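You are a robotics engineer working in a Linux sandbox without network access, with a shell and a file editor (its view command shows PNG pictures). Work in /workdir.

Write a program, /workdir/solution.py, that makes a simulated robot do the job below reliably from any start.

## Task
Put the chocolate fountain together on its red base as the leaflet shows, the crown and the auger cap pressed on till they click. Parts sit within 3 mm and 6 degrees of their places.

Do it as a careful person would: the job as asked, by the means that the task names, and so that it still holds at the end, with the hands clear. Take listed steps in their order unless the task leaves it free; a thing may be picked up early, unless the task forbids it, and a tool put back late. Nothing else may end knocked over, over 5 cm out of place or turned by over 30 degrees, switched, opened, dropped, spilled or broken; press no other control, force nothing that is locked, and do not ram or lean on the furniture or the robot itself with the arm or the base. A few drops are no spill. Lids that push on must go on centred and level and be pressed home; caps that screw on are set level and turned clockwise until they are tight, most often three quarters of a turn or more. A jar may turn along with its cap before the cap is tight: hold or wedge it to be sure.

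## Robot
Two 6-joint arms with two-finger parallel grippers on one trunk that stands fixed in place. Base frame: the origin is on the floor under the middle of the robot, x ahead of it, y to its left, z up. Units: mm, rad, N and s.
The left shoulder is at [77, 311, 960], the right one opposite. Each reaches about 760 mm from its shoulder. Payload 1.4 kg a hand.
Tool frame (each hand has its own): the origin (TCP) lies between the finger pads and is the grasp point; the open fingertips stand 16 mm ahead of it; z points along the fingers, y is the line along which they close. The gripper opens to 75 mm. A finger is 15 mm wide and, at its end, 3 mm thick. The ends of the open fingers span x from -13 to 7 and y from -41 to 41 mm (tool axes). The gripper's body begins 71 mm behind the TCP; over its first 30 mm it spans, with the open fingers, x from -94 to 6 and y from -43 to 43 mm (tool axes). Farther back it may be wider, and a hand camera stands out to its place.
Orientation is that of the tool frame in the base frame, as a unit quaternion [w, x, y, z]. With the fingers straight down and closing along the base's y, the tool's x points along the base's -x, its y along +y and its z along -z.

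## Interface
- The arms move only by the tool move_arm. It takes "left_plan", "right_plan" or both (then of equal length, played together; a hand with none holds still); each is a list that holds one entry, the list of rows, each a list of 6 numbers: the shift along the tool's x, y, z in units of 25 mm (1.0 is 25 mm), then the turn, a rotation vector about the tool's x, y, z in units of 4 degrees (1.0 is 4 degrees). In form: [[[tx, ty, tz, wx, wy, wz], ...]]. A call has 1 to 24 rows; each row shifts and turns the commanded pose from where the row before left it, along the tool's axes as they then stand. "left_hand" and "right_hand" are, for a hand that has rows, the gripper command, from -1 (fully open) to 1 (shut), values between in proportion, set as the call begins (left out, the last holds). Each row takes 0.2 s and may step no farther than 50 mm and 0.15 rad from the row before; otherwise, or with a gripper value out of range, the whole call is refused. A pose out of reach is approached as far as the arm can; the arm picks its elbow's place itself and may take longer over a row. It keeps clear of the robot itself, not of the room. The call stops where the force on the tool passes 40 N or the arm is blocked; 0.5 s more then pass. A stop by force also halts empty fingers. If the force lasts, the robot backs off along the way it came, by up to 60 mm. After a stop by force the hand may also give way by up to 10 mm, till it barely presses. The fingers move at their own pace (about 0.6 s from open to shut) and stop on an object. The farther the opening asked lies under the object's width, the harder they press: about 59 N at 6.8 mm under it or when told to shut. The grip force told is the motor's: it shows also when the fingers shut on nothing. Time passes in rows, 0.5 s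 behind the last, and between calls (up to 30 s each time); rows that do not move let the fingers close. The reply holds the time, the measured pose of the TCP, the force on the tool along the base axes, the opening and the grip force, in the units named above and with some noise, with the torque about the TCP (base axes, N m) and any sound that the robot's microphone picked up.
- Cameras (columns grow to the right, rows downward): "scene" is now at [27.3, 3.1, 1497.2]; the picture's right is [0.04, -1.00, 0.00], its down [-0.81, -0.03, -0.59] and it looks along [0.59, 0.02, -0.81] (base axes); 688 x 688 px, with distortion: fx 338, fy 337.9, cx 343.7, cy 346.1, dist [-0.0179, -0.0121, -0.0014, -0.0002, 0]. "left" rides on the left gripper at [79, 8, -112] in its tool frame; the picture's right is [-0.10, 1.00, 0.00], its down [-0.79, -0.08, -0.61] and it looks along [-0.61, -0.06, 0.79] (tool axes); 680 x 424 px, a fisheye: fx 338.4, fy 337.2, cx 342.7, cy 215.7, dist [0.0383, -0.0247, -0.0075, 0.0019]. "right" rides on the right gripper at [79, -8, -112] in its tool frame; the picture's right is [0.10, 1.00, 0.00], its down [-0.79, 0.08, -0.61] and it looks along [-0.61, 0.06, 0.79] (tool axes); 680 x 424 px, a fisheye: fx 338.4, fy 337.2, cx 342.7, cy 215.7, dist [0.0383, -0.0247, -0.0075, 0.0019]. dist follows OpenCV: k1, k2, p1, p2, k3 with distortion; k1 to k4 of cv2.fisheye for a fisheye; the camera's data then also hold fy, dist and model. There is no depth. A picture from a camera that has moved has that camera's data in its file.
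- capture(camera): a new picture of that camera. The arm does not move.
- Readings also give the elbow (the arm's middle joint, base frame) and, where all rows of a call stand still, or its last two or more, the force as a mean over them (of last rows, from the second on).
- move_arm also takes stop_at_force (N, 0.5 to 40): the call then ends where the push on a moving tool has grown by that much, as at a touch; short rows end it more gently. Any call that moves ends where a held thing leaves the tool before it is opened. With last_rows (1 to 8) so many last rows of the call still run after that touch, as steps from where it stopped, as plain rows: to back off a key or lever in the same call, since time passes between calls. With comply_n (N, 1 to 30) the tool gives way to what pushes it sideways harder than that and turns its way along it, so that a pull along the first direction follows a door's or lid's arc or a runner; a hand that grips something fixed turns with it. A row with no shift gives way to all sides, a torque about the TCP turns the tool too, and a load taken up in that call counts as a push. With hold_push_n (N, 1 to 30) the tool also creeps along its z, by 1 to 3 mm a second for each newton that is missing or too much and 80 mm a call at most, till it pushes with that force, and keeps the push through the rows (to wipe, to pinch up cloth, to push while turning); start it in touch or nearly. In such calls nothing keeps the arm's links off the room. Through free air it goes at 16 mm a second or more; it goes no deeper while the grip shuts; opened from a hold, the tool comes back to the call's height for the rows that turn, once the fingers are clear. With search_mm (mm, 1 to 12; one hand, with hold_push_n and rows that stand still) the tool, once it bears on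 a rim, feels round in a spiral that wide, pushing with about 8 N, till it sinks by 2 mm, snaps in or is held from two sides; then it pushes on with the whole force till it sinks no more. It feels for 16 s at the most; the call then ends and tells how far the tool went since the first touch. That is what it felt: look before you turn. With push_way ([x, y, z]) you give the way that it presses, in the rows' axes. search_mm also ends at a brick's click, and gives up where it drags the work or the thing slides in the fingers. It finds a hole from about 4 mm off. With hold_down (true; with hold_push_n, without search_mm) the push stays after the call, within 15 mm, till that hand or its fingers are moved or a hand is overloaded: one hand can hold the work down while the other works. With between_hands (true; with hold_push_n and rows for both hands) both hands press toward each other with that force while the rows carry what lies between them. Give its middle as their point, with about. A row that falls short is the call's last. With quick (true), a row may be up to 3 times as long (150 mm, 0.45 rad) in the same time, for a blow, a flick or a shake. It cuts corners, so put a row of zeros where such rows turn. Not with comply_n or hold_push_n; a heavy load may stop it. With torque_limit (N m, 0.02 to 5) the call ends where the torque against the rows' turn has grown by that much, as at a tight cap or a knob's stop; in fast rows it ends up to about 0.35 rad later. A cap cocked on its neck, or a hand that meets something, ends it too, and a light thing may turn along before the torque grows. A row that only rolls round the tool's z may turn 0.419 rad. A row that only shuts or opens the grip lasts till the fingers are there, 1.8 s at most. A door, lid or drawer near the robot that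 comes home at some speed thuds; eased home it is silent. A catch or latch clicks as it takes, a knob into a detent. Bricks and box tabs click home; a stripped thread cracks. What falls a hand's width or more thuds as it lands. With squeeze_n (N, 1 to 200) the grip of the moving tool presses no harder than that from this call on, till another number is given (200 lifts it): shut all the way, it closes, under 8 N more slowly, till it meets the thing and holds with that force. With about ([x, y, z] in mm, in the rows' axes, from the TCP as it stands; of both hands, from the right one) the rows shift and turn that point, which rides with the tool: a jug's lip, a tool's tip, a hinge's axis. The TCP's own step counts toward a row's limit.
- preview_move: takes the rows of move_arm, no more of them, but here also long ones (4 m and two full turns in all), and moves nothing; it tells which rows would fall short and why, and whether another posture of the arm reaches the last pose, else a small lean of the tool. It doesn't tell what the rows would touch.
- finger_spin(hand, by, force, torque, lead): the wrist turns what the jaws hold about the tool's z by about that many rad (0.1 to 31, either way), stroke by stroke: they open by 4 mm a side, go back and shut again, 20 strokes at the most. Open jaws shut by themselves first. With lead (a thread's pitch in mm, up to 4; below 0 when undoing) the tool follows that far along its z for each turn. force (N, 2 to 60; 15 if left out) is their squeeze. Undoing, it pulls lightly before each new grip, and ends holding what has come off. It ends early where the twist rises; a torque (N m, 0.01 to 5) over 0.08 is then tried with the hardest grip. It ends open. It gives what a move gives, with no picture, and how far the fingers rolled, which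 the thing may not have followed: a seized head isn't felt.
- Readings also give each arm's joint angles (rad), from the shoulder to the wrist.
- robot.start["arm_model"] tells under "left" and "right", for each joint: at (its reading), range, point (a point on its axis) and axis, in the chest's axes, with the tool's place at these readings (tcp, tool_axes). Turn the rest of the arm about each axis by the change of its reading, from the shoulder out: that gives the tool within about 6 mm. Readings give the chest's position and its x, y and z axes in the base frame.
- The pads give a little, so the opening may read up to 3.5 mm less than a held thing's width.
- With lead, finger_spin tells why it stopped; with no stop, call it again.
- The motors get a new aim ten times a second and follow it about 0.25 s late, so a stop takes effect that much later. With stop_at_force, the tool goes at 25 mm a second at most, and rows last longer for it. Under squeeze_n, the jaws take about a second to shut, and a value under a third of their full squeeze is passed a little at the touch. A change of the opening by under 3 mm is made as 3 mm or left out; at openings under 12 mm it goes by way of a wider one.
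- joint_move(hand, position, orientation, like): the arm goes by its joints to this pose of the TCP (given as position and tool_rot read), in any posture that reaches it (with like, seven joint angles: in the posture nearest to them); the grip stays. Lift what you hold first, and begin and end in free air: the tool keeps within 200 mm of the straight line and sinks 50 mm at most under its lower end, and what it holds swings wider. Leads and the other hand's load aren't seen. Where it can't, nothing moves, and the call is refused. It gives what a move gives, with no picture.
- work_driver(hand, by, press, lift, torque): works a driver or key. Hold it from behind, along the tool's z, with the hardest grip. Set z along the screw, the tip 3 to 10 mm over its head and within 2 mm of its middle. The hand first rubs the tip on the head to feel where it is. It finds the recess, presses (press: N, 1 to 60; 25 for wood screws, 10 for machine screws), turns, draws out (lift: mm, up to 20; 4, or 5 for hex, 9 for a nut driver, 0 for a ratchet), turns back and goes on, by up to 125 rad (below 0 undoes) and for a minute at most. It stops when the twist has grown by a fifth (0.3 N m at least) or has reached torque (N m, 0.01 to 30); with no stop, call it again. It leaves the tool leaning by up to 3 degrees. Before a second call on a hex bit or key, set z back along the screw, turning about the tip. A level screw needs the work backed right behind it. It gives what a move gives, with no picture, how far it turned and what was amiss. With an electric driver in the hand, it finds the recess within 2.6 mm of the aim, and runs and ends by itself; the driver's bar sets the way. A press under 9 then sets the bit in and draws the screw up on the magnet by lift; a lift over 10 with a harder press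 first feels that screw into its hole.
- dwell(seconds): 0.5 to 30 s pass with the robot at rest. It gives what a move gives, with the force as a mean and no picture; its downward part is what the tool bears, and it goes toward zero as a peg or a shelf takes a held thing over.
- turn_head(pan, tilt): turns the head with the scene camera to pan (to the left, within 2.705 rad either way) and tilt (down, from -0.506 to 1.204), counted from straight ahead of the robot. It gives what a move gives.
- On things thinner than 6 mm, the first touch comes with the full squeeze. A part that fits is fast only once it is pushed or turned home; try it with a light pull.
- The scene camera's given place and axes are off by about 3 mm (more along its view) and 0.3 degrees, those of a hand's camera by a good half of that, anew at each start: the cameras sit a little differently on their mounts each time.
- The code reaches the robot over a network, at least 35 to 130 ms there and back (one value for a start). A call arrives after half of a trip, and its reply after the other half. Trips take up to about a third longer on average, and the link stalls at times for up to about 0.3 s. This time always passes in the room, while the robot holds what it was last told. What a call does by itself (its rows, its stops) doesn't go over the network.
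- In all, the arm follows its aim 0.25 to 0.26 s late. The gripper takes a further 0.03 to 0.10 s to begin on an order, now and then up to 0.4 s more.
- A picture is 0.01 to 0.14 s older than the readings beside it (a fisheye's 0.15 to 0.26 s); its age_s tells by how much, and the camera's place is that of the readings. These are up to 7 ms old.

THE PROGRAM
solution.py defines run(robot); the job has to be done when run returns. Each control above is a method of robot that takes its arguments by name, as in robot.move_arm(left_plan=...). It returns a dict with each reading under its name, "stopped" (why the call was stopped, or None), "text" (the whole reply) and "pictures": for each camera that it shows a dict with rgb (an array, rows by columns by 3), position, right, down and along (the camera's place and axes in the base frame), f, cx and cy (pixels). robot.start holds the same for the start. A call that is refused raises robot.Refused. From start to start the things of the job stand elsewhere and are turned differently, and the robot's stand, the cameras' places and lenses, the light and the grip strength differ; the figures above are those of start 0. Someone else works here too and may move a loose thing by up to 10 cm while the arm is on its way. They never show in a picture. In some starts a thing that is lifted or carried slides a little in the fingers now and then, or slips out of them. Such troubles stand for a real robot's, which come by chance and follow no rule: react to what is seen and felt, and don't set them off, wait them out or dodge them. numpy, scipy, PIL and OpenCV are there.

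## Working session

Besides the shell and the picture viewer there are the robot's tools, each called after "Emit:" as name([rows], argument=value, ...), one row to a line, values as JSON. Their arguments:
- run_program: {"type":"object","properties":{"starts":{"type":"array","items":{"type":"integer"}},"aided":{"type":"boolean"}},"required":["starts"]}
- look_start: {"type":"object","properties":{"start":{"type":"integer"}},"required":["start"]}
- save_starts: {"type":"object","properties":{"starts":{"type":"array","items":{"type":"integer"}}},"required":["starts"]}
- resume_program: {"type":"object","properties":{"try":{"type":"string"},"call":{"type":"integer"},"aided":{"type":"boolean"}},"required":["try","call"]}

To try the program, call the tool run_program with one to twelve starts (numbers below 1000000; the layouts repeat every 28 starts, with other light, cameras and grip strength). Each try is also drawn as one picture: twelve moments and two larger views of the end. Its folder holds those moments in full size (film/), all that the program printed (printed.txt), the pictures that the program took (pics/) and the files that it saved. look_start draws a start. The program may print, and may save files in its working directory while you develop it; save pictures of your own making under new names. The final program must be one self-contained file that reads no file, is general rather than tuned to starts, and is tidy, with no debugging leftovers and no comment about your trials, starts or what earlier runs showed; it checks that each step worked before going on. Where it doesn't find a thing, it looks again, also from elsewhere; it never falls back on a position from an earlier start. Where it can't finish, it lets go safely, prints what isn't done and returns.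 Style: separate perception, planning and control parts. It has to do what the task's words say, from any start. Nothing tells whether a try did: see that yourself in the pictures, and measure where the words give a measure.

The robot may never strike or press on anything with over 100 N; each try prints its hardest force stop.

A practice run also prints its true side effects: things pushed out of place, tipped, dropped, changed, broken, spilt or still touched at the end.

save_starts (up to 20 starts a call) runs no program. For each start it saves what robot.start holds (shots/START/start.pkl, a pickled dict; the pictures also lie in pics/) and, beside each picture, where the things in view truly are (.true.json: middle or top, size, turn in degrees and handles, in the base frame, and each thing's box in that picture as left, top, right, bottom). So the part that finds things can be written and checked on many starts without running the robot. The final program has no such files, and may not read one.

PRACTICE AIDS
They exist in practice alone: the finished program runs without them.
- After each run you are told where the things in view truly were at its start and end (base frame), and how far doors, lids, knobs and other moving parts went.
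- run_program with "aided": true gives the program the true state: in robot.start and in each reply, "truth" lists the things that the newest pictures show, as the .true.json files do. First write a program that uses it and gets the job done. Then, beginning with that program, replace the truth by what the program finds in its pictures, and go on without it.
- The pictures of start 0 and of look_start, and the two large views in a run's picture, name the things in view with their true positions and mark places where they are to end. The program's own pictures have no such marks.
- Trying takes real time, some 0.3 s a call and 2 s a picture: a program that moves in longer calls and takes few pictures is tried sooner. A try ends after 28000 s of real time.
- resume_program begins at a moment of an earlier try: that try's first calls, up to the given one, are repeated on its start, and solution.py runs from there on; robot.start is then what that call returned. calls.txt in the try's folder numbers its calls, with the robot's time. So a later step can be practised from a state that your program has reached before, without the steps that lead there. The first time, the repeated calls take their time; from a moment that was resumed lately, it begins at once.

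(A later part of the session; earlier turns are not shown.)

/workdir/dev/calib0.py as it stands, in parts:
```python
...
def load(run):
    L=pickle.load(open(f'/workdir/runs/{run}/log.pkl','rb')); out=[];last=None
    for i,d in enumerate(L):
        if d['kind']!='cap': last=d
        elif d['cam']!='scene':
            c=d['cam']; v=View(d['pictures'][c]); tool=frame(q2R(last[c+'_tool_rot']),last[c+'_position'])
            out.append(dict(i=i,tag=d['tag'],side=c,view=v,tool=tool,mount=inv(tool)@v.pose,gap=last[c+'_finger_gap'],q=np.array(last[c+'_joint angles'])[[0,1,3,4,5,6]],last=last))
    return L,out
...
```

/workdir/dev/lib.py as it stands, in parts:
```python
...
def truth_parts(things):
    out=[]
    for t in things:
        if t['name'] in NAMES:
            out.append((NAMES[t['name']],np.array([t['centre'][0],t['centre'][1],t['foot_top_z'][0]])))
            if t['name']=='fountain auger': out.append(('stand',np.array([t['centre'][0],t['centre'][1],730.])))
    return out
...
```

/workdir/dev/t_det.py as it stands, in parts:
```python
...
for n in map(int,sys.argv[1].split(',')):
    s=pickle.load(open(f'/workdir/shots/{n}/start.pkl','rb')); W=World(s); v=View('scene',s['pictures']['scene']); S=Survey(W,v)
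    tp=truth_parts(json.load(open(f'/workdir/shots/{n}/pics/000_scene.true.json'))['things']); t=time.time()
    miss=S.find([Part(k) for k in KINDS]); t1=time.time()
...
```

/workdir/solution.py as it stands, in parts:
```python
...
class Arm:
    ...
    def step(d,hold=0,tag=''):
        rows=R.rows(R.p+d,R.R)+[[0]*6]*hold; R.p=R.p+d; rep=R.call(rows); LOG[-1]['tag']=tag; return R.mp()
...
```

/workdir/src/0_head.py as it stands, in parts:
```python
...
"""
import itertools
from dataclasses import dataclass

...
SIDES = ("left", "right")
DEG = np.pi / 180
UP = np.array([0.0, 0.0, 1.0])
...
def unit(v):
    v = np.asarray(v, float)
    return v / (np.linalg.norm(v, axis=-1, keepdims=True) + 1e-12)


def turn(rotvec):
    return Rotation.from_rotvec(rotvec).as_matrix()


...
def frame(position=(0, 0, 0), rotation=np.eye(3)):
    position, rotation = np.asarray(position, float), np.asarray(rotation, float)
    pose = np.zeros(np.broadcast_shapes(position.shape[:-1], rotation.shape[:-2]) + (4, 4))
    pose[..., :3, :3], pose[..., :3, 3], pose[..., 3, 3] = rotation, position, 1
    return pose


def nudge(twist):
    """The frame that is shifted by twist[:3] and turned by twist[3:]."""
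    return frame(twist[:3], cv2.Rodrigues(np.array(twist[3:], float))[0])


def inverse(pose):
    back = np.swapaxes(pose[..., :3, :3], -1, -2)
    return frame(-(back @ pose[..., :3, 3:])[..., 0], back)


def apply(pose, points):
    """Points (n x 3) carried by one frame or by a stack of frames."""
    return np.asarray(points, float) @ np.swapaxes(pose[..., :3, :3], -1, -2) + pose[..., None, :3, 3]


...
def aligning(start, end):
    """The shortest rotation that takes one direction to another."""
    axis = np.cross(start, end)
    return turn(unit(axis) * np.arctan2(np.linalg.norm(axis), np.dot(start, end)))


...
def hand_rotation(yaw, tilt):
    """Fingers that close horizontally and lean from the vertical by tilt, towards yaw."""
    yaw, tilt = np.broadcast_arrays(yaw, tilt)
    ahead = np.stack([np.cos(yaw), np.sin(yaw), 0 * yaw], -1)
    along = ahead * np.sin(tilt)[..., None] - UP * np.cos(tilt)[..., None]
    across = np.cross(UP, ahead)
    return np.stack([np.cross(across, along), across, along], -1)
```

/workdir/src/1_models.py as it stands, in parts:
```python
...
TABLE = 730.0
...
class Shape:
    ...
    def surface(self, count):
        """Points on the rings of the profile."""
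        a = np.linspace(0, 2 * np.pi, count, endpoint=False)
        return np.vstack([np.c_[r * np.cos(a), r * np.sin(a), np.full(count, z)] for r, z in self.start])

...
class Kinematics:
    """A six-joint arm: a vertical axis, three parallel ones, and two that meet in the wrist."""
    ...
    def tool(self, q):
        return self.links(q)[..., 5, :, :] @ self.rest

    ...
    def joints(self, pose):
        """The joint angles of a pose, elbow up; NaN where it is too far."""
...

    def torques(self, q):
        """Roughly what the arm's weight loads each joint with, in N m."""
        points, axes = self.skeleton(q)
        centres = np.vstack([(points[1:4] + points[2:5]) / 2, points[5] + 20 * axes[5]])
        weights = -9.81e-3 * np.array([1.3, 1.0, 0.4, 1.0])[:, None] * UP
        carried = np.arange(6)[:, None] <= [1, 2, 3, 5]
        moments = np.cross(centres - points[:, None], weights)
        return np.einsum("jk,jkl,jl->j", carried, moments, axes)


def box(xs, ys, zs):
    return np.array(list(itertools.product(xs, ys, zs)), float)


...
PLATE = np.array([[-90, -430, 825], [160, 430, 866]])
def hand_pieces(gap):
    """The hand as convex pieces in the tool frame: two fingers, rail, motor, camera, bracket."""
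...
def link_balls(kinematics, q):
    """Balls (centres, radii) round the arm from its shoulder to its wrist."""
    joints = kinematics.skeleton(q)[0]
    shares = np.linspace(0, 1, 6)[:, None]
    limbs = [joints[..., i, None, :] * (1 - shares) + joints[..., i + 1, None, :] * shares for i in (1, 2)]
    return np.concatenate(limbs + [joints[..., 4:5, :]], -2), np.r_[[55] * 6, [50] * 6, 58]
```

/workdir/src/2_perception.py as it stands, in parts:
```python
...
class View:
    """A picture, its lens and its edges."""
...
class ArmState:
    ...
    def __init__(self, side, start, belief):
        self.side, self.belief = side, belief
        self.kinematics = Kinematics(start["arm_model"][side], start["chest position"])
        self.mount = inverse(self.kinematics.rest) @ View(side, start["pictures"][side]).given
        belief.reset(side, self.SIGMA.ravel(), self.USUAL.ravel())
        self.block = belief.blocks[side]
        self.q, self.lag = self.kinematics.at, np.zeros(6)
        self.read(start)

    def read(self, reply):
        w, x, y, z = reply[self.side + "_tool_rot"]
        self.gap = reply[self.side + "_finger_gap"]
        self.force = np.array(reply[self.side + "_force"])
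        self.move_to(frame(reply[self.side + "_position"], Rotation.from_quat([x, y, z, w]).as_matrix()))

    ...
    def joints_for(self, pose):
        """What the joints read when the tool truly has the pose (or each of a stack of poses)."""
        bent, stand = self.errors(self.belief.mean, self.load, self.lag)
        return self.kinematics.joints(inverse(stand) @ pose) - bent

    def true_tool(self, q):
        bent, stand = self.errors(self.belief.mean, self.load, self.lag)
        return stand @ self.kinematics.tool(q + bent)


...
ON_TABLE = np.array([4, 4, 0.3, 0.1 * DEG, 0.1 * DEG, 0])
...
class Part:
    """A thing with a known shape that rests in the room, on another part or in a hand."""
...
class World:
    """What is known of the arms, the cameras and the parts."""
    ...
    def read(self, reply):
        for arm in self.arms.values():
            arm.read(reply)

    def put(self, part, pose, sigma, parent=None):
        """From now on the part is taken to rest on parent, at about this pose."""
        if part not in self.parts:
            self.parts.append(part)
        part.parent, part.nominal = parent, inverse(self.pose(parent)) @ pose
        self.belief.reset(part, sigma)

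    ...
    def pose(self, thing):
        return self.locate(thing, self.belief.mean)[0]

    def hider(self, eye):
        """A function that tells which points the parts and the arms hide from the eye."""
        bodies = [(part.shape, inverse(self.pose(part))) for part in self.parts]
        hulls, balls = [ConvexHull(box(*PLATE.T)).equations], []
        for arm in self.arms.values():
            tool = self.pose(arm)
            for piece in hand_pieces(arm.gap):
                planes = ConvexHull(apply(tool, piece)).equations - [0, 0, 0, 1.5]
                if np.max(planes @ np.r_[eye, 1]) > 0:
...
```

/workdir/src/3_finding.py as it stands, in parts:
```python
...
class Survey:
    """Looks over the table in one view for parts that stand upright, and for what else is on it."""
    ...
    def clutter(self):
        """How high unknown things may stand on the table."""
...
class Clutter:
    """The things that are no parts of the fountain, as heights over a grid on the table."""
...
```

Emit:
run_program(starts=[0], aided=true)

```text
start 0: the program ran to its end; ended at 118 s after 141 calls; force stops 0; side effects: none; picture: runs/007_start0/film.png
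truly, at the start (base frame, mm): fountain base middle [582.0, 61.0, 772.0], turned -101.0 degrees; fountain basin middle [559.0, 255.0, 745.0], turned -88.0 degrees; fountain auger middle [600.0, -78.0, 819.0], turned -84.0 degrees; fountain tower middle [480.0, -79.0, 797.0], turned 113.0 degrees; large tier middle [377.0, 243.0, 743.0], turned 34.0 degrees; tier spacer middle [404.0, 116.0, 738.0], turned -105.0 degrees; medium tier middle [545.0, -193.0, 743.0], turned -179.0 degrees; tier spacer middle [338.0, -17.0, 738.0], turned 156.0 degrees; small tier middle [335.0, -162.0, 743.0], turned -55.0 degrees; fountain crown middle [442.0, -188.0, 742.0], turned 10.0 degrees; auger cap middle [428.0, -13.0, 742.0], turned -23.0 degrees; pump spring middle [400.0, 433.0, 768.0], turned -90.0 degrees; valve ball middle [400.0, 493.0, 749.0], turned -90.0 degrees; small parts board middle [400.0, 463.0, 742.0], turned -90.0 degrees; green tea towel middle [477.0, -408.0, 747.0], its own corners [[456.0, -319.0, 731.0], [415.0, -375.0, 731.0], [550.0, -487.0, 731.0], [575.0, -361.0, 732.0]], 27% lying open; pump plunger middle [510.0, 413.0, 774.0], turned -90.0 degrees
truly, at the end (base frame, mm): fountain base middle [582.0, 61.0, 772.0], turned -101.0 degrees; fountain basin middle [559.0, 255.0, 745.0], turned -88.0 degrees; fountain auger middle [600.0, -78.0, 819.0], turned -84.0 degrees; fountain tower middle [480.0, -79.0, 797.0], turned 113.0 degrees; large tier middle [377.0, 243.0, 743.0], turned 34.0 degrees; tier spacer middle [404.0, 116.0, 738.0], turned -105.0 degrees; medium tier middle [545.0, -193.0, 743.0], turned -179.0 degrees; tier spacer middle [338.0, -17.0, 738.0], turned 156.0 degrees; small tier middle [335.0, -162.0, 743.0], turned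 -55.0 degrees; fountain crown middle [442.0, -188.0, 742.0], turned 10.0 degrees; auger cap middle [428.0, -13.0, 742.0], turned -23.0 degrees; pump spring middle [400.0, 433.0, 768.0], turned -90.0 degrees; peg stand middle [600.0, -78.0, 741.0], turned -84.0 degrees; valve ball middle [400.0, 493.0, 749.0], turned -90.0 degrees; small parts board middle [400.0, 463.0, 742.0], turned -90.0 degrees; pump plunger middle [510.0, 413.0, 774.0], turned -90.0 degrees
0.8 -2.  -0.7 -0.6 -0.7 -0.9 -1.4 -0.1 -0.6 -0.3 -0.1 -0.4]
 [-0.7 -0.1 -0.1  0.2  0.3  0.3  0.2  0.6 -0.1  0.2  0.4  0.6  0.4 -0.2 -1.9 -1.9 -1.8 -1.9 -2.2 -2.2 -2.7 -2.7 -2.7 -2.6 -2.4 -0.5 -0.5  0.  -0.3 -0.5]]
axis 1
[[ 4.7  4.9  4.9  5.1  5.9  5.8  5.8  6.1  6.5  5.9  6.   6.6  6.6  6.9  6.8  7.1  6.4  6.4  6.7  6.6  6.6  6.5  6.5  6.2  6.4  6.1  6.   5.9  6.3  6.1]
 [-0.2  0.9  0.9  1.4  2.2  2.7  2.8  4.1  5.8  6.6  6.5  5.6  5.6  5.1  4.7  3.9  3.7  3.   2.3  2.3  2.3  2.6  2.6  3.3  3.3  3.7  4.2  4.4  4.9  5.4]
 [-0.7 -0.9 -0.9 -1.1  0.2 -0.4 -0.3  0.   0.7  0.4  0.1  0.4  0.4  0.4  0.2 -0.3 -1.4 -1.8 -1.7 -1.7 -1.7 -1.8 -1.8 -1.5 -1.6 -1.4 -1.1 -1.2 -0.1 -0.8]]
axis 2
[[6.8 6.8 6.9 7.  7.  7.  7.1 7.2 7.2 6.9 7.2 7.1 7.1 7.  7.  7.1 6.5 6.5 6.7 6.7 6.5 6.5 6.7 6.4 6.5 6.5 6.7 6.8 6.9 7.5]
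 [6.  6.  6.2 6.  6.1 6.1 6.2 6.7 6.8 7.1 6.8 7.  7.  7.1 7.5 7.3 7.2 7.  7.3 6.9 7.2 7.2 6.9 7.2 7.2 6.8 7.1 7.2 6.9 6.3]
 [0.8 0.8 1.2 2.9 2.6 2.7 3.6 5.1 5.3 5.4 5.4 5.3 5.4 5.3 5.3 5.3 3.3 3.4 3.4 2.3 2.3 2.3 2.3 2.5 2.5 2.8 3.5 4.1 4.5 5.6]]
goal 0
[[-1.59 -0.29 -0.29  0.81  0.61  0.11  0.11]
 [ 0.98  0.68  0.78 -0.72 -0.52 -0.22 -0.22]
 [-1.91  0.99  0.99  1.19  0.69 -1.01 -1.01]]
goal 1
[[-0.21  0.09 -0.11 -0.41 -0.01 -0.01 -0.31]
 [ 1.07 -0.03 -0.03  0.07 -0.33 -0.33  0.67]
 [-0.72 -0.52 -0.62 -0.42 -0.02 -0.02  0.18]]
goal 2
[[-2.16  1.14  1.64  0.24  0.84 -0.46  0.34]
 [-2.71  0.39  0.19  0.59 -0.31  0.19 -0.01]
 [ 1.56  1.06  1.76 -2.54 -2.54 -1.74 -0.14]]
goal 3
[[ 0.93 -1.47 -1.27 -0.27  0.53  1.13 -0.07]
 [ 1.25 -0.65 -0.95  0.05  0.45  0.95 -0.45]
 [ 2.72 -0.38 -0.18  2.52  2.12  1.32 -2.78]]
goal 4
[[ 0.58  0.28  0.28 -0.52 -0.62 -0.42 -0.12]
 [-0.02  0.48  0.38 -0.32  0.08 -0.32 -0.12]
 [-1.81 -0.11 -0.21 -0.01 -0.31 -0.11  0.49]]
goal 5
[[ 1.46  0.06 -0.74 -0.54  0.46  0.46 -0.14]
 [ 0.69 -1.51 -0.11 -0.21  0.39  0.09  0.69]
 [ 0.53 -0.57 -0.87 -0.57  1.33  1.63  0.53]]
dwell [470.0, -37.6, 973.3] [1.0, -0.8, -0.4]
dwell [470.0, -37.5, 973.3] [1.0, -0.4, 0.6]
dwell [469.9, -37.5, 973.2] [0.8, 0.4, 0.0]
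[470.1, -37.6, 973.4] [470.0, -37.8, 973.2] 8.5 37.8, 973.2]
right_tool_rot: [0.406, -0.237, 0.876, 0.109]
right_force: [0.9, 0.0, 0.3]
right_ft_torque: [-0.02, 0.01, 0.0]
right_finger_gap: 75.0
right_grip_force: 0.1
right_joint angles: [0.579, 0.25, 0.0, 1.775, 0.25, 1.613, 0.033]
right_elbow: [130.9, -253.0, 1216.0]
chest position: [0.1, 0.1, 959.9]
chest axes: [[1.0, 0.0, 0.0], [0.0, 1.0, 0.0], [0.0, 0.0, 1.0]]
head pan, tilt: [0.042, 0.939]
```

```bash
cd /workdir && head -12 runs/007_start0/printed.txt | cut -c1-700; python3 - <<'E'
import pickle
exec(open('/workdir/src/0_head.py').read()+open('/workdir/src/1_models.py').read())
np.set_printoptions(suppress=True,precision=2,linewidth=220)
L=pickle.load(open('/workdir/runs/007_start0/log.pkl','rb'))
side='right';K=Kinematics(L[0]['arm_model'][side],L[0]['chest position']);Q=[];C=[]
for d in L[2:]:
    w=d[side+'_tool_rot'];T=frame(d[side+'_position'],Rotation.from_quat(w[1:]+w[:1]).as_matrix())
    Q.append(K.joints(T));C.append(K.joints(frame(d['cp'],d['cR'])))
Q=np.degrees(Q);C=np.degrees(C)
import cv2
im=np.full((1200,1400,3),255,np.uint8)
for j in range(6):
    n=91
    for A,col in((Q,(0,0,255)),(C,(255,0,0))):
        y=A[:n,j]-C[:n,j].mean(); P=np.c_[np.arange(n)*15+20,100+200*j-y*60].astype(np.int32)
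        cv2.polylines(im,[P],False,col,1,cv2.LINE_AA)
        for p in P: cv2.circle(im,tuple(p),2,col,-1)
    cv2.line(im,(0,200*j),(1400,200*j),(200,200,200))
cv2.imwrite('/workdir/dev/a.png',im)
E
```

```text
{'stopped': None, 'text': 'every row is in reach', 'every row is in reach': ''}
{'stopped': None, 'text': 'every row is in reach', 'every row is in reach': ''}
{'stopped': None, 'text': 'every row is in reach', 'every row is in reach': ''}
right t=2.2 cmd [ 350. -350. 1010.] err [-0.3 -2.  -0.5] [0.  0.4 0.2] F [0.1, -0.6, 0.6] gap 75.0 
right t=5.2 cmd [480. -50. 990.] err [-2.4 -2.9 -1.3] [-0.1  0.6  0.3] F [-1.7, -1.2, -0.2] gap 75.0 
axis 0
[[-1.1 -0.1 -0.2  1.   1.5  2.1  2.9  4.   4.6  5.4  5.5  4.7  5.4  4.5  3.5  3.5  2.2  2.2  1.   1.1  0.4  0.4  0.5  0.8  1.2  1.6  2.1  3.5  3.7  4.8]
 [-1.7 -1.9 -1.8 -1.3 -1.1 -0.9 -0.6 -0.1 -0.4  0.4  0.3  1.4  0.3  0.8  0.   0.  -0.2 -0.3 -0.8 -2.  -0.7 -0.6 -0.7 -0.9 -1.4 -0.1 -0.6 -0.3 -0.1 -0.4]
 [-0.7 -0.1 -0.1  0.2  0.3  0.3  0.2  0.6 -0.1  0.2  0.4  0.6  0.4 -0.2 -1.9 -1.9 -1.8 -1.9 -2.2 -2.2 -2.7 -2.7 -2.7 -2.6 -2.4 -0.5 -0.5  0.  -0.3 -0.5]]
axis 1
[[ 4.7  4.9  4.9  5.1  5.9  5.8  5.8  6.1  6.5  5.9  6.   6.6  6.6  6.9  6.8  7.1  6.4  6.4  6.7  6.6  6.6  6.5  6.5  6.2  6.4  6.1  6.   5.9  6.3  6.1]
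 [-0.2  0.9  0.9  1.4  2.2  2.7  2.8  4.1  5.8  6.6  6.5  5.6  5.6  5.1  4.7  3.9  3.7  3.   2.3  2.3  2.3  2.6  2.6  3.3  3.3  3.7  4.2  4.4  4.9  5.4]
```

View /workdir/dev/a.png

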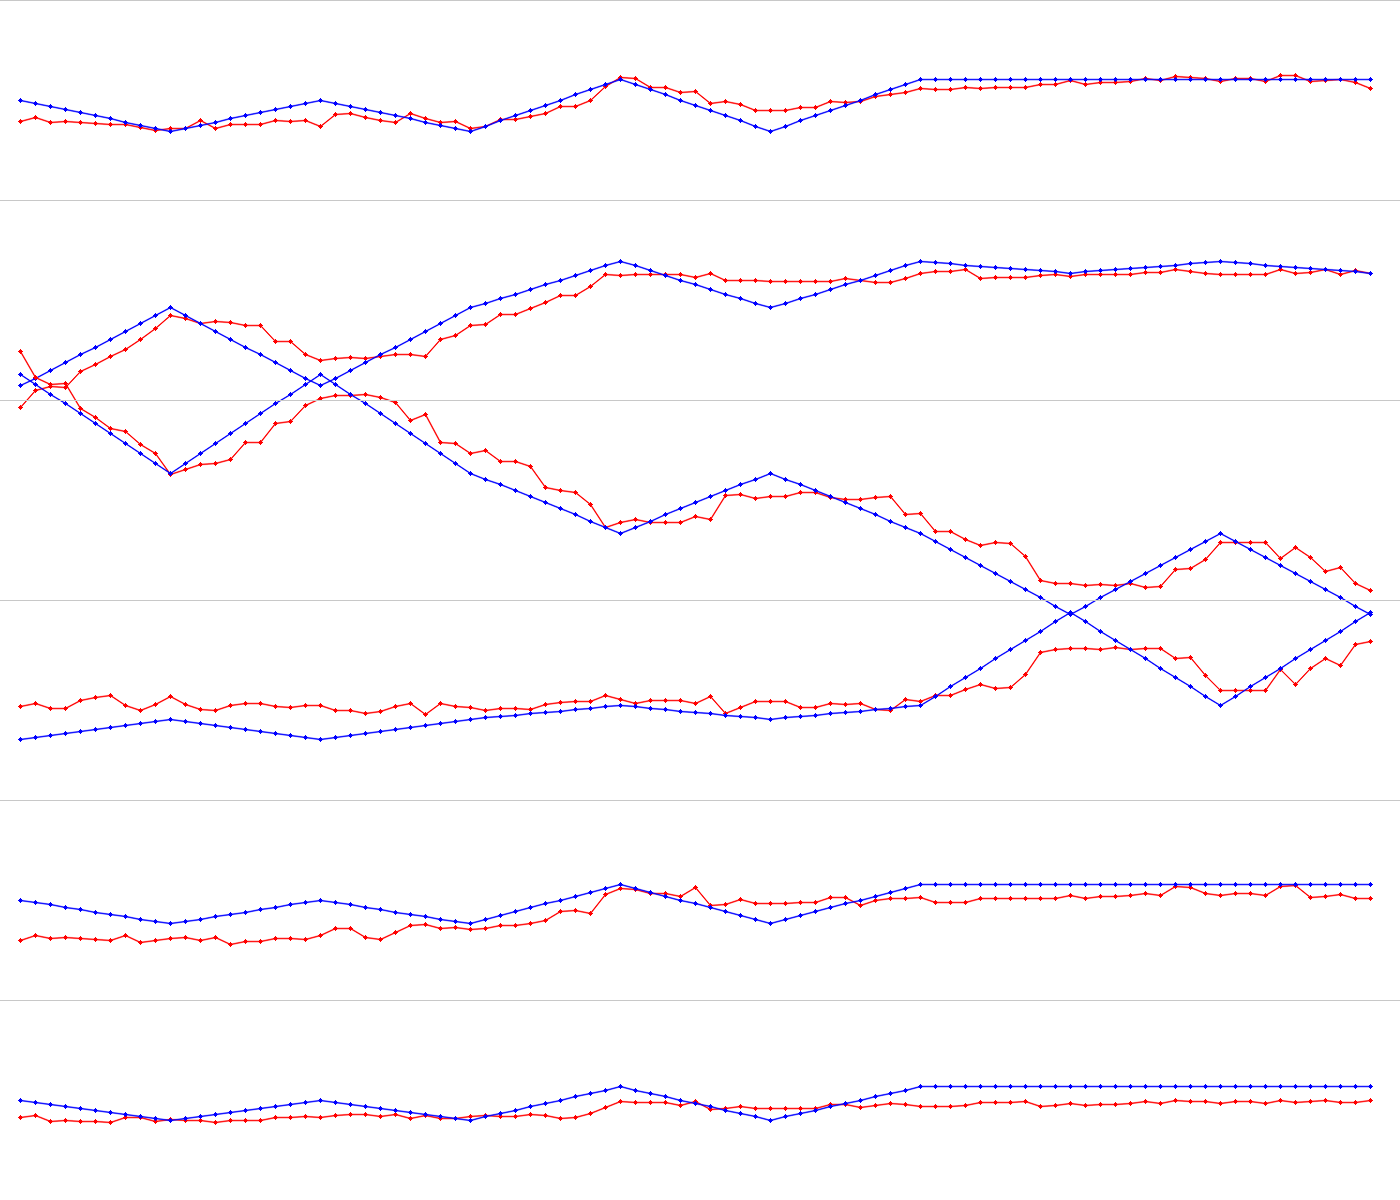

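```bash
cd /workdir && cat > src/4_planning.py <<'E'


# ============================================================== Planning

FINGERTIP = np.array([7.0, 0.0, 16.0])
OPEN = 75.0


@dataclass(frozen=True)
class Step:
    """How a part is gripped and where it belongs."""
    kind: str
    guide: str      # the part that it goes over or into
    width: float    # of the part where the fingers close on it
    grip: float     # height of the fingertips over the part's foot
    depth: float    # how far they reach past its axis
    tilts: tuple    # of the hand, in degrees, best first
    hover: float    # height of its foot over the table: clear of all that is built,
    gates: tuple    # where it meets a narrow fit,
    seat: float     # and at rest
    clicks: bool = False

    @property
    def opening(self):
        return min(OPEN, self.width + 18)

    def grasp(self, yaw, tilt):
        """The tool's pose in the part's frame."""
        rotation = hand_rotation(yaw, tilt)
        ahead = np.cross(rotation[..., 1], UP)
        return frame(ahead * self.depth + UP * self.grip - rotation @ FINGERTIP, rotation)


LEAFLET = [
    Step("basin", "base", 43.6, 10, 2, (45, 38, 50), 100, (70.5,), 58),
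    Step("auger", "base", 10, 125, 5, (55, 48, 62, 70), 104, (83.5,), 71),
    Step("tower", "auger", 35, 62, 10, (58, 50, 66, 74), 243, (194, 87.5), 70),
    Step("large tier", "tower", 42.5, 16.5, 2, (54,), 243, (191.3,), 102.5),
    Step("spacer", "tower", 43.6, 3, 2, (48, 43), 243, (204,), 129.5),
    Step("medium tier", "tower", 42.5, 16.5, 2, (50, 45, 54), 243, (191.3,), 133),
    Step("spacer", "tower", 43.6, 3, 2, (48, 43), 243, (204,), 160),
    Step("small tier", "tower", 42.5, 16.5, 2, (50, 45, 54), 243, (191.3,), 163.5),
    Step("crown", "tower", 56, 15, 2, (50, 45, 54), 243, (204,), 193, clicks=True),
    Step("cap", "auger", 21.2, 6, 4, (48, 43), 243, (229,), 218, clicks=True),
]


def backed_off(tool, distance):
    return frame(tool[..., :3, 3] - distance * tool[..., :3, 2], tool[..., :3, :3])


def raised(pose, height):
    return frame(pose[..., :3, 3] + UP * height, pose[..., :3, :3])


def heading(tool):
    return np.arctan2(tool[..., 1, 2], tool[..., 0, 2])


def carrying(held, spot, yaw, axis=UP):
    """The tool's pose that puts a held part's foot on a spot, with the part along an axis."""
    level = aligning(held[:3, 2], UP)
    rotation = aligning(UP, axis) @ turn(np.multiply.outer(yaw - heading(level), UP)) @ level
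    return frame(spot - rotation @ held[:3, 3], rotation)


@functools.cache
def hand_points(gap):
    """Points all over the hand, in the tool frame."""
    points = []
    for piece, spacing in zip(hand_pieces(gap), (8, 8, 16, 24, 12, 16)):
        corners = piece[ConvexHull(piece).simplices]
        shares = np.array([(a, b, 12 - a - b) for a in range(13) for b in range(13 - a)]) / 12
        dense = np.vstack([piece, (shares @ corners).reshape(-1, 3)])
        points += [piece, dense[np.unique(dense // spacing, axis=0, return_index=True)[1]]]
    return np.vstack(points)


class Obstacles:
    """What one arm has to keep clear of."""

    FAR = 60.0

    def __init__(self, world, clutter, arm, ignore=(), other_arm=True):
        self.arm, self.clutter = arm, clutter
        parts = [part for part in world.parts if part not in ignore]
        self.bodies = [(part.shape, inverse(world.pose(part))) for part in parts if part.parent is not arm]
        self.load = [apply(world.held(part), part.shape.surface(12)) for part in parts if part.parent is arm]
        self.hulls, self.balls = [], []
        for other in world.arms.values():
            if other_arm and other is not arm:
                self.hulls += [ConvexHull(apply(world.pose(other), piece)).equations
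                               for piece in hand_pieces(other.gap)]
                self.balls += zip(*link_balls(other.kinematics, other.q))

    def distance(self, points):
        """From each point to the nearest thing on the table, or to the other arm."""
        result = np.full(points.shape[:-1], np.inf) if self.clutter is None else self.clutter.distance(points)
        for shape, back in self.bodies:
            x, y, z = np.moveaxis(points @ back[:3, :3].T + back[:3, 3], -1, 0)
            aside, over = np.hypot(x, y) - shape.radius, np.abs(z - shape.height / 2) - shape.height / 2
            outside = np.hypot(aside.clip(0), over.clip(0))
            result = np.minimum(result, np.where(outside > 0, outside, np.maximum(aside, over)))
        for planes in self.hulls:
            result = np.minimum(result, (points @ planes[:, :3].T + planes[:, 3]).max(-1) - 10)
        for centre, radius in self.balls:
            result = np.minimum(result, np.linalg.norm(points - centre, axis=-1) - radius - 10)
        return result

    def clearance(self, q, gap, table=True):
        """The room round the arm, its hand and its load in each posture."""
        hand = apply(self.arm.true_tool(q), np.vstack([hand_points(round(gap))] + self.load))
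        centres, radii = link_balls(self.arm.kinematics, q)
        plate = np.linalg.norm(np.maximum(PLATE[0] - hand, hand - PLATE[1]).clip(0), axis=-1) - 12
        rooms = [self.distance(hand), plate, self.distance(centres) - radii, centres[..., 2] - radii - TABLE]
        if table:
            rooms.append(hand[..., 2] - TABLE)
        return np.minimum(np.concatenate(rooms, -1).min(-1), self.FAR)

    def cost(self, tools, gap, room=25, least=5, table=False):
        """How awkward each row of tool poses is; infinite where it is out of reach or too tight."""
        q = self.arm.joints_for(tools)
        margin = np.nan_to_num(self.arm.kinematics.margin(q), nan=-1).min(-1)
        cost, able = np.full(margin.shape, np.inf), margin > 0
        if able.any():
            clearance = self.clearance(q[able], gap, table).min(-1)
            bend = np.abs(np.cos(q[able][..., 4])).max(-1)
            cost[able] = np.where(clearance < least, np.inf, 6 * (1 - clearance / room).clip(0) ** 2
                                  + 2 * (1 - margin[able] / 0.3).clip(0) ** 2 + bend ** 2)
        return cost


@dataclass
class Transfer:
    """Which hand takes a part and how, and where and from which side it sets it down."""
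    cost: float
    side: str
    tilt: float
    pick_yaw: float
    place_yaw: float
    stopover: np.ndarray = None


class Planner:
    """Chooses grips, viewpoints and paths."""

    YAWS = np.arange(-150, 151, 6) * DEG
    APPROACH = 45

    def __init__(self, world):
        self.world, self.clutter = world, None

    def obstacles(self, side, **options):
        return Obstacles(self.world, self.clutter, self.world.arms[side], **options)

    @staticmethod
    def parked(side):
        outward = 1 if side == "left" else -1
        return frame([320, 450 * outward, 1010], hand_rotation(-10 * DEG * outward, 22 * DEG))

    def before(self, grasp):
        """Where the hand waits before it goes in for a grasp."""
        return raised(backed_off(grasp, self.APPROACH), 10)

    def grasp_costs(self, side, part, step, pose, tilt, ignore=()):
        """For each yaw, what it costs to reach for the part if it has this pose."""
        grasps = pose @ step.grasp(self.YAWS, tilt)
        ignore = [part, *ignore] + [other for other in self.world.parts if other is part.parent]
        return self.obstacles(side, ignore=ignore, other_arm=False).cost(
            np.stack([self.before(grasps), grasps, raised(grasps, self.APPROACH)], 1), step.opening)

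    def place_costs(self, side, step, stack, held):
        """For each yaw, what it costs to lower a held part on to the stack and to watch that."""
        foot = self.world.pose(stack[0])[:3, 3]
        seated = carrying(held, foot + UP * step.seat, self.YAWS)
        tools = np.stack([raised(seated, step.hover - step.seat + 5), seated, backed_off(seated, 60)], 1)
        own = self.obstacles(side, ignore=stack, other_arm=False).cost(tools, step.opening)
        views, costs = self.watch_costs(opposite(side), step, foot, other_arm=False)
        return own + np.minimum((costs + self.parallax_cost(side, self.YAWS[:, None], heading(views))).min(1), 12)

    @staticmethod
    def parallax_cost(side, yaw, watcher_yaw):
        apart = (yaw - watcher_yaw) * (1 if side == "right" else -1)
        return ((apart - 105 * DEG) / (30 * DEG)) ** 2

    def viewpoints(self, side, target, distances, elevations):
        """Tool poses from which the hand's camera has a target in front of its fingers."""
        distance, elevation, yaw = box(distances, np.multiply(elevations, DEG), self.YAWS[::2]).T
        rotation = hand_rotation(yaw, 62 * DEG - elevation)
        eye = target - distance[:, None] * hand_rotation(yaw, 90 * DEG - elevation)[..., 2]
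        return frame(eye - rotation @ self.world.arms[side].mount[:3, 3], rotation), distance, elevation

    def watch_costs(self, side, step, foot, **options):
        target = foot + UP * (np.mean(step.gates) + step.seat + step.grip) / 2
        tools, distance, elevation = self.viewpoints(side, target, (250, 290, 340, 400), (12, 20, 28, 36))
        costs = self.obstacles(side, **options).cost(tools[:, None], OPEN, room=45, least=25, table=True)
        return tools, costs + (distance - 250) / 100 + np.abs(elevation - 20 * DEG) / (20 * DEG)

    def watch(self, side, step, foot):
        """Poses, best first, from which a hand can watch the other one at work over a foot."""
        holder = self.world.arms[opposite(side)]
        tools, costs = self.watch_costs(side, step, foot)
        costs += self.parallax_cost(holder.side, heading(self.world.pose(holder)), heading(tools))
        return ranked(tools, costs)

    def overlook(self, side, target, yaw):
        """Poses, best first, that look down on a target from a safe height, at about a yaw."""
        tools, distance, elevation = self.viewpoints(side, target, (330, 390, 450), (40, 50, 60))
        costs = self.obstacles(side).cost(tools[:, None], OPEN, room=60, least=50, table=True)
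        return ranked(tools, costs + (distance - 330) / 100 + ((heading(tools) - yaw) / (30 * DEG)) ** 2)

    def transfers(self, part, step, stack):
        """Ways, best first, to bring a part to the stack with one grip."""
        options = []
        for side, (rank, tilt) in itertools.product(SIDES, enumerate(np.multiply(step.tilts, DEG))):
            picks = self.grasp_costs(side, part, step, self.world.pose(part), tilt)
            if np.isfinite(picks).any():
                places = self.place_costs(side, step, stack, inverse(step.grasp(0, tilt)))
                options.append(Transfer(picks.min() + places.min() + 0.4 * rank, side, tilt,
                                        self.YAWS[picks.argmin()], self.YAWS[places.argmin()]))
        return sorted((option for option in options if option.cost < np.inf), key=lambda option: option.cost)

    def paths(self, side, goal, gap, ignore=()):
        """Yields free paths to a tool pose as lists of postures, the more direct ones first."""
        arm, obstacles = self.world.arms[side], self.obstacles(side, ignore=ignore)
        ends = np.array([arm.q, arm.joints_for(goal)])
        if not np.isfinite(ends).all():
            return
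        tools, end_rooms = arm.true_tool(ends), obstacles.clearance(ends, gap)
        inward = unit((arm.kinematics.foot - tools[:, :3, 3]) * [1, 1, 0])
        routes = [ends]
        for height, pull in itertools.product((840, 900, 960, 1020, 1070), (0, 70, 140, 220)):
            places = np.c_[tools[:, :2, 3], np.maximum(tools[:, 2, 3], height)] + pull * inward
            vias = arm.joints_for(frame(places, tools[:, :3, :3]))
            able = np.nan_to_num(arm.kinematics.margin(vias), nan=-1) > 0
            routes += [np.vstack([ends[:1], vias[used], ends[1:]])
                       for used in ([0], [1], [0, 1]) if able[used].all()]
        candidates = []
        for route in routes:
            q = np.vstack([np.linspace(a, b, 2 + int(np.abs(b - a).max() / 0.035))[1:]
                           for a, b in itertools.pairwise(route)])
            steps = np.diff(np.vstack([tools[:1, :3, 3], arm.true_tool(q)[:, :3, 3]]), axis=0)
            candidates.append((q, np.cumsum(np.linalg.norm(steps, axis=1))))
        candidates.sort(key=lambda candidate: candidate[1][-1])
        for room in (30, 15):
            for q, run in candidates:
                needed = np.minimum(end_rooms[0] + 0.2 * run, end_rooms[1] + 0.2 * (run[-1] - run)) - 4
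                needed = np.minimum(needed, room)
                if all(np.all(obstacles.clearance(q[some], gap) >= needed[some])
                       for some in (slice(0, None, 4), slice(None))):
                    yield q


def opposite(side):
    return SIDES[1 - SIDES.index(side)]


def ranked(poses, costs):
    order = np.argsort(costs)
    return poses[order[np.isfinite(costs[order])]]
E
python3 - <<'E'
import re
p='/workdir/src/0_head.py'; s=open(p).read(); s=s.replace("import itertools\n","import functools\nimport itertools\n"); open(p,'w').write(s)
p='/workdir/src/1_models.py'; s=open(p).read()
s=s.replace('''    def torques(self, q):''','''    def margin(self, q):
        """How far a posture is from the joints' ends, a stretched elbow and a flat wrist."""
        spare = np.array([[0.1, 0.1, 0.45, 0.1, 0.3, 0.1], [0.1, 0.1, 0.3, 0.1, 0.3, 0.1]])
        return np.minimum(q - self.limits[:, 0] - spare[0], self.limits[:, 1] - spare[1] - q).min(-1)

    def torques(self, q):''')
open(p,'w').write(s)
p='/workdir/src/2_perception.py'; s=open(p).read()
s=s.replace('''    def hider(self, eye):''','''    def held(self, part):
        """A part's pose in the frame of what carries it."""
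        return part.nominal @ nudge(self.belief.mean[self.belief.blocks[part]])

    def hider(self, eye):''')
open(p,'w').write(s)
E
cat > dev/t_plan.py <<'E'
from lib import *
for n in map(int,sys.argv[1].split(',')):
    s=pickle.load(open(f'/workdir/shots/{n}/start.pkl','rb')); W=World(s); v=View('scene',s['pictures']['scene'])
    tp=truth_parts(json.load(open(f'/workdir/shots/{n}/pics/000_scene.true.json'))['things'])
    for k,p in tp: W.put(Part(k),frame(p),ON_TABLE)
    for p in W.parts:
        if p.kind=='auger': p_st=[q for q in W.parts if q.kind=='stand'][0]; W.put(p,W.pose(p),ON_TABLE,p_st)
    P=Planner(W)
    if n==0:
        for sd in SIDES: print(W.arms[sd].kinematics.limits.T, W.arms[sd].q)
    kinds=[p.kind for p in W.parts]
    if 'base' not in kinds: print(n,'no base'); continue
    base=[p for p in W.parts if p.kind=='base'][0]; stack=[base]; out=[]; t=time.time()
    foot=W.pose(base)[:3,3]
    # leaflet as clutter
    H=np.zeros((120,207)); i=int((foot[0]+100-130)/6); j=int((foot[1]+620)/6); H[i:i+10,j-30:j+30]=150
    P.clutter=Clutter(Survey.AREA[0],H,np.ones(H.shape,bool))
    for st in LEAFLET:
        c=[p for p in W.parts if p.kind==st.kind and p not in stack]
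        if not c: out.append(st.kind[:3]+':?'); continue
        o=P.transfers(c[0],st,stack)
        out.append('%s:%s'%(st.kind[:3],'%s%d %.1f'%(o[0].side[0],round(o[0].tilt/DEG),o[0].cost) if o else 'NONE%s'%W.pose(c[0])[:2,3].round()))
        W.put(c[0],frame(foot+UP*st.seat),ON_TABLE,base); stack.append(c[0])
    print(n,foot[:2],'%.0fs'%(time.time()-t),' | '.join(out),flush=True)
E
cd dev; export OMP_NUM_THREADS=1 OPENBLAS_NUM_THREADS=1; python3 t_plan.py 0,1
```

```text
[[-3.02 -1.54  0.03 -1.54 -3.11 -2.06]
 [ 2.58  2.06  3.05  1.54 -0.03  2.06]] [ 0.56  0.08  1.61  1.44 -1.58  0.56]
[[-2.58 -1.54  0.03 -1.54  0.03 -2.06]
 [ 3.02  2.06  3.05  1.54  3.11  2.06]] [-0.6   0.08  1.8   1.26  1.58 -0.59]
0 [582.  61.] 3s bas:l45 0.8 | aug:r55 0.3 | tow:l58 0.3 | lar:r54 0.3 | spa:l48 0.6 | med:l54 1.1 | spa:l48 0.3 | sma:l50 0.2 | cro:l50 0.3 | cap:l48 0.2
1 [502.  25.] 3s bas:l50 1.4 | aug:r55 0.2 | tow:r58 0.2 | lar:r54 0.4 | spa:r48 0.2 | med:r50 0.6 | spa:r48 0.4 | sma:l50 0.2 | cro:l50 0.2 | cap:NONE[617. -19.]
```

```bash
cd /workdir/dev; export OMP_NUM_THREADS=1 OPENBLAS_NUM_THREADS=1; sed -i 's/H\[i:i+10,j-30:j+30\]=150/H[-1,-1]=10/' t_plan.py; (python3 t_plan.py 1,2,3,4,5,6,7,8,9,10,11,12,13 > o0.txt &  python3 t_plan.py 14,15,16,17,18,19,20,21,22,23,24,25,26,27 > o13.txt; wait); cat o0.txt o13.txt
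```

```text
1 [502.  25.] 3s bas:l45 0.5 | aug:r55 0.2 | tow:r58 0.2 | lar:r54 0.4 | spa:r48 0.2 | med:r50 0.6 | spa:r48 0.4 | sma:l50 0.2 | cro:l50 0.2 | cap:NONE[617. -19.]
2 [520.  83.] 3s bas:l45 0.5 | aug:r55 0.2 | tow:l58 0.2 | lar:r54 0.2 | spa:l48 0.3 | med:r50 0.3 | spa:r48 0.3 | sma:l50 0.2 | cro:r50 0.2 | cap:r48 0.2
3 [520.  85.] 4s bas:l45 0.6 | aug:r55 0.3 | tow:l58 0.2 | lar:r54 0.2 | spa:l48 0.7 | med:r50 0.3 | spa:l48 0.7 | sma:l50 0.3 | cro:l50 0.2 | cap:l48 0.2
4 [487. -75.] 3s bas:r45 0.3 | aug:r55 0.2 | tow:r58 3.8 | lar:r54 0.2 | spa:r48 0.2 | med:r50 0.7 | spa:l48 0.5 | sma:l50 0.2 | cro:l50 0.2 | cap:r48 0.4
5 [559.  71.] 3s bas:l45 0.5 | aug:r55 0.4 | tow:l58 0.3 | lar:r54 0.3 | spa:l48 0.6 | med:r50 0.4 | spa:l48 0.5 | sma:l50 0.3 | cro:l50 0.2 | cap:l48 0.2
6 [577. -71.] 3s bas:l45 0.4 | aug:r55 0.3 | tow:r58 0.9 | lar:r54 0.3 | spa:r48 0.3 | med:r50 0.4 | spa:r48 0.8 | sma:r50 0.5 | cro:r50 0.4 | cap:r48 0.2
7 [546. 128.] 3s bas:l45 0.7 | aug:r55 0.3 | tow:l58 0.7 | lar:l54 0.8 | spa:l48 0.8 | med:l50 0.2 | spa:l48 0.6 | sma:l50 0.2 | cro:l50 0.8 | cap:l48 0.2
8 [530.  85.] 3s bas:l45 0.6 | aug:r55 0.3 | tow:l58 0.2 | lar:r54 0.3 | spa:r48 0.6 | med:r50 0.5 | spa:r48 0.3 | sma:l50 0.2 | cro:l50 0.2 | cap:r48 0.2
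9 [487.  82.] 4s bas:l45 0.4 | aug:l55 0.2 | tow:l58 0.2 | lar:r54 0.2 | spa:r48 0.2 | med:r50 0.5 | spa:l48 0.3 | sma:l50 0.2 | cro:l50 0.2 | cap:r48 1.2
10 [544. -18.] 3s bas:l45 0.5 | aug:r55 0.4 | tow:r58 0.5 | lar:r54 0.2 | spa:l48 0.3 | med:r50 0.6 | spa:r48 0.2 | sma:l50 0.2 | cro:l50 0.2 | cap:r48 0.2
11 [530. -15.] 3s bas:l45 0.5 | aug:r55 0.2 | tow:r58 0.5 | lar:r54 0.2 | spa:r48 0.2 | med:l50 0.4 | spa:l48 0.2 | sma:l50 0.2 | cro:l50 0.2 | cap:r48 0.3
12 [543. -18.] 3s bas:l45 0.5 | aug:r55 0.2 | tow:r58 0.3 | lar:r54 0.2 | spa:l48 0.2 | med:r50 0.3 | spa:l48 0.2 | sma:r50 0.7 | cro:l50 0.2 | cap:r48 0.2
13 [446.  32.] 4s bas:l45 0.4 | aug:r55 0.1 | tow:r58 0.2 | lar:r54 0.7 | spa:r48 2.1 | med:r50 0.5 | spa:r48 3.3 | sma:l50 0.7 | cro:l50 0.2 | cap:r48 0.2
14 [520.  90.] 3s bas:l45 0.5 | aug:r55 0.4 | tow:l58 0.3 | lar:r54 0.4 | spa:r48 0.3 | med:r50 0.4 | spa:l48 0.7 | sma:l50 0.2 | cro:l50 0.2 | cap:r48 0.3
15 [539. -14.] 3s bas:r45 0.3 | aug:r55 0.2 | tow:r58 0.2 | lar:r54 0.2 | spa:r48 0.2 | med:l45 0.7 | spa:l48 0.2 | sma:r50 0.6 | cro:l50 0.2 | cap:l48 0.2
16 [555.  85.] 3s bas:l45 0.4 | aug:r55 0.3 | tow:l58 0.2 | lar:l54 0.8 | spa:l48 0.5 | med:r50 1.0 | spa:l48 0.7 | sma:l50 0.2 | cro:l50 0.2 | cap:r48 1.9
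17 [427.  44.] 3s bas:r45 0.5 | aug:r55 0.1 | tow:l58 0.7 | lar:NONE[220. 282.] | spa:l43 1.1 | med:r50 0.7 | spa:l48 0.8 | sma:NONE[ 204. -210.] | cro:l50 0.2 | cap:NONE[209. 102.]
18 [440.  64.] 4s bas:l45 0.4 | aug:l55 0.1 | tow:l58 0.2 | lar:r54 0.2 | spa:l48 0.7 | med:r50 0.5 | spa:l43 0.9 | sma:l45 0.9 | cro:l50 0.3 | cap:NONE[549.  31.]
19 [494.  42.] 3s bas:l45 0.4 | aug:r55 0.2 | tow:l58 0.2 | lar:r54 0.2 | spa:r48 0.4 | med:r50 0.2 | spa:r48 0.2 | sma:l50 0.2 | cro:l50 0.4 | cap:r48 0.7
20 [413.  44.] 3s bas:r45 0.3 | aug:l55 0.1 | tow:l58 0.1 | lar:r54 0.9 | spa:l48 0.3 | med:r50 0.6 | spa:NONE[220.   5.] | sma:l50 0.2 | cro:NONE[ 188. -112.] | cap:r48 0.1
21 [398.  39.] 3s bas:r45 0.3 | aug:r55 0.4 | tow:l58 0.3 | lar:NONE[236. 188.] | spa:NONE[227. 300.] | med:r50 0.6 | spa:r48 0.6 | sma:l50 0.2 | cro:NONE[275.  44.] | cap:l48 1.1
22 [417.  43.] 4s bas:l45 0.4 | aug:r55 0.1 | tow:r58 0.2 | lar:r54 3.5 | spa:l48 1.6 | med:l50 0.4 | spa:l48 2.5 | sma:l50 0.1 | cro:l50 0.2 | cap:l48 0.6
23 [458.  78.] 4s bas:l45 0.8 | aug:l55 0.2 | tow:l58 0.2 | lar:r54 0.3 | spa:r43 1.3 | med:l50 0.2 | spa:l48 0.7 | sma:l50 0.6 | cro:l50 0.4 | cap:r48 0.1
24 [440. -17.] 3s bas:r45 0.2 | aug:r55 0.1 | tow:r58 0.7 | lar:r54 0.2 | spa:l43 1.1 | med:r50 0.7 | spa:l48 0.2 | sma:r50 0.7 | cro:l50 0.2 | cap:r48 0.1
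25 [494. -18.] 3s bas:l45 0.4 | aug:r55 0.2 | tow:r58 0.4 | lar:r54 0.4 | spa:r48 0.3 | med:r50 0.9 | spa:l48 0.2 | sma:l50 0.2 | cro:l50 0.2 | cap:r48 0.3
26 [503. -19.] 3s bas:l45 0.4 | aug:r55 0.2 | tow:r58 0.7 | lar:r54 0.8 | spa:r48 2.3 | med:l50 0.3 | spa:r48 0.6 | sma:r50 0.2 | cro:l50 0.2 | cap:r48 0.2
27 [459.  82.] 3s bas:l45 0.5 | aug:r55 0.2 | tow:r58 0.2 | lar:r54 0.2 | spa:r43 0.8 | med:r50 0.6 | spa:l48 0.3 | sma:l50 0.2 | cro:l50 0.2 | cap:r48 0.1
```

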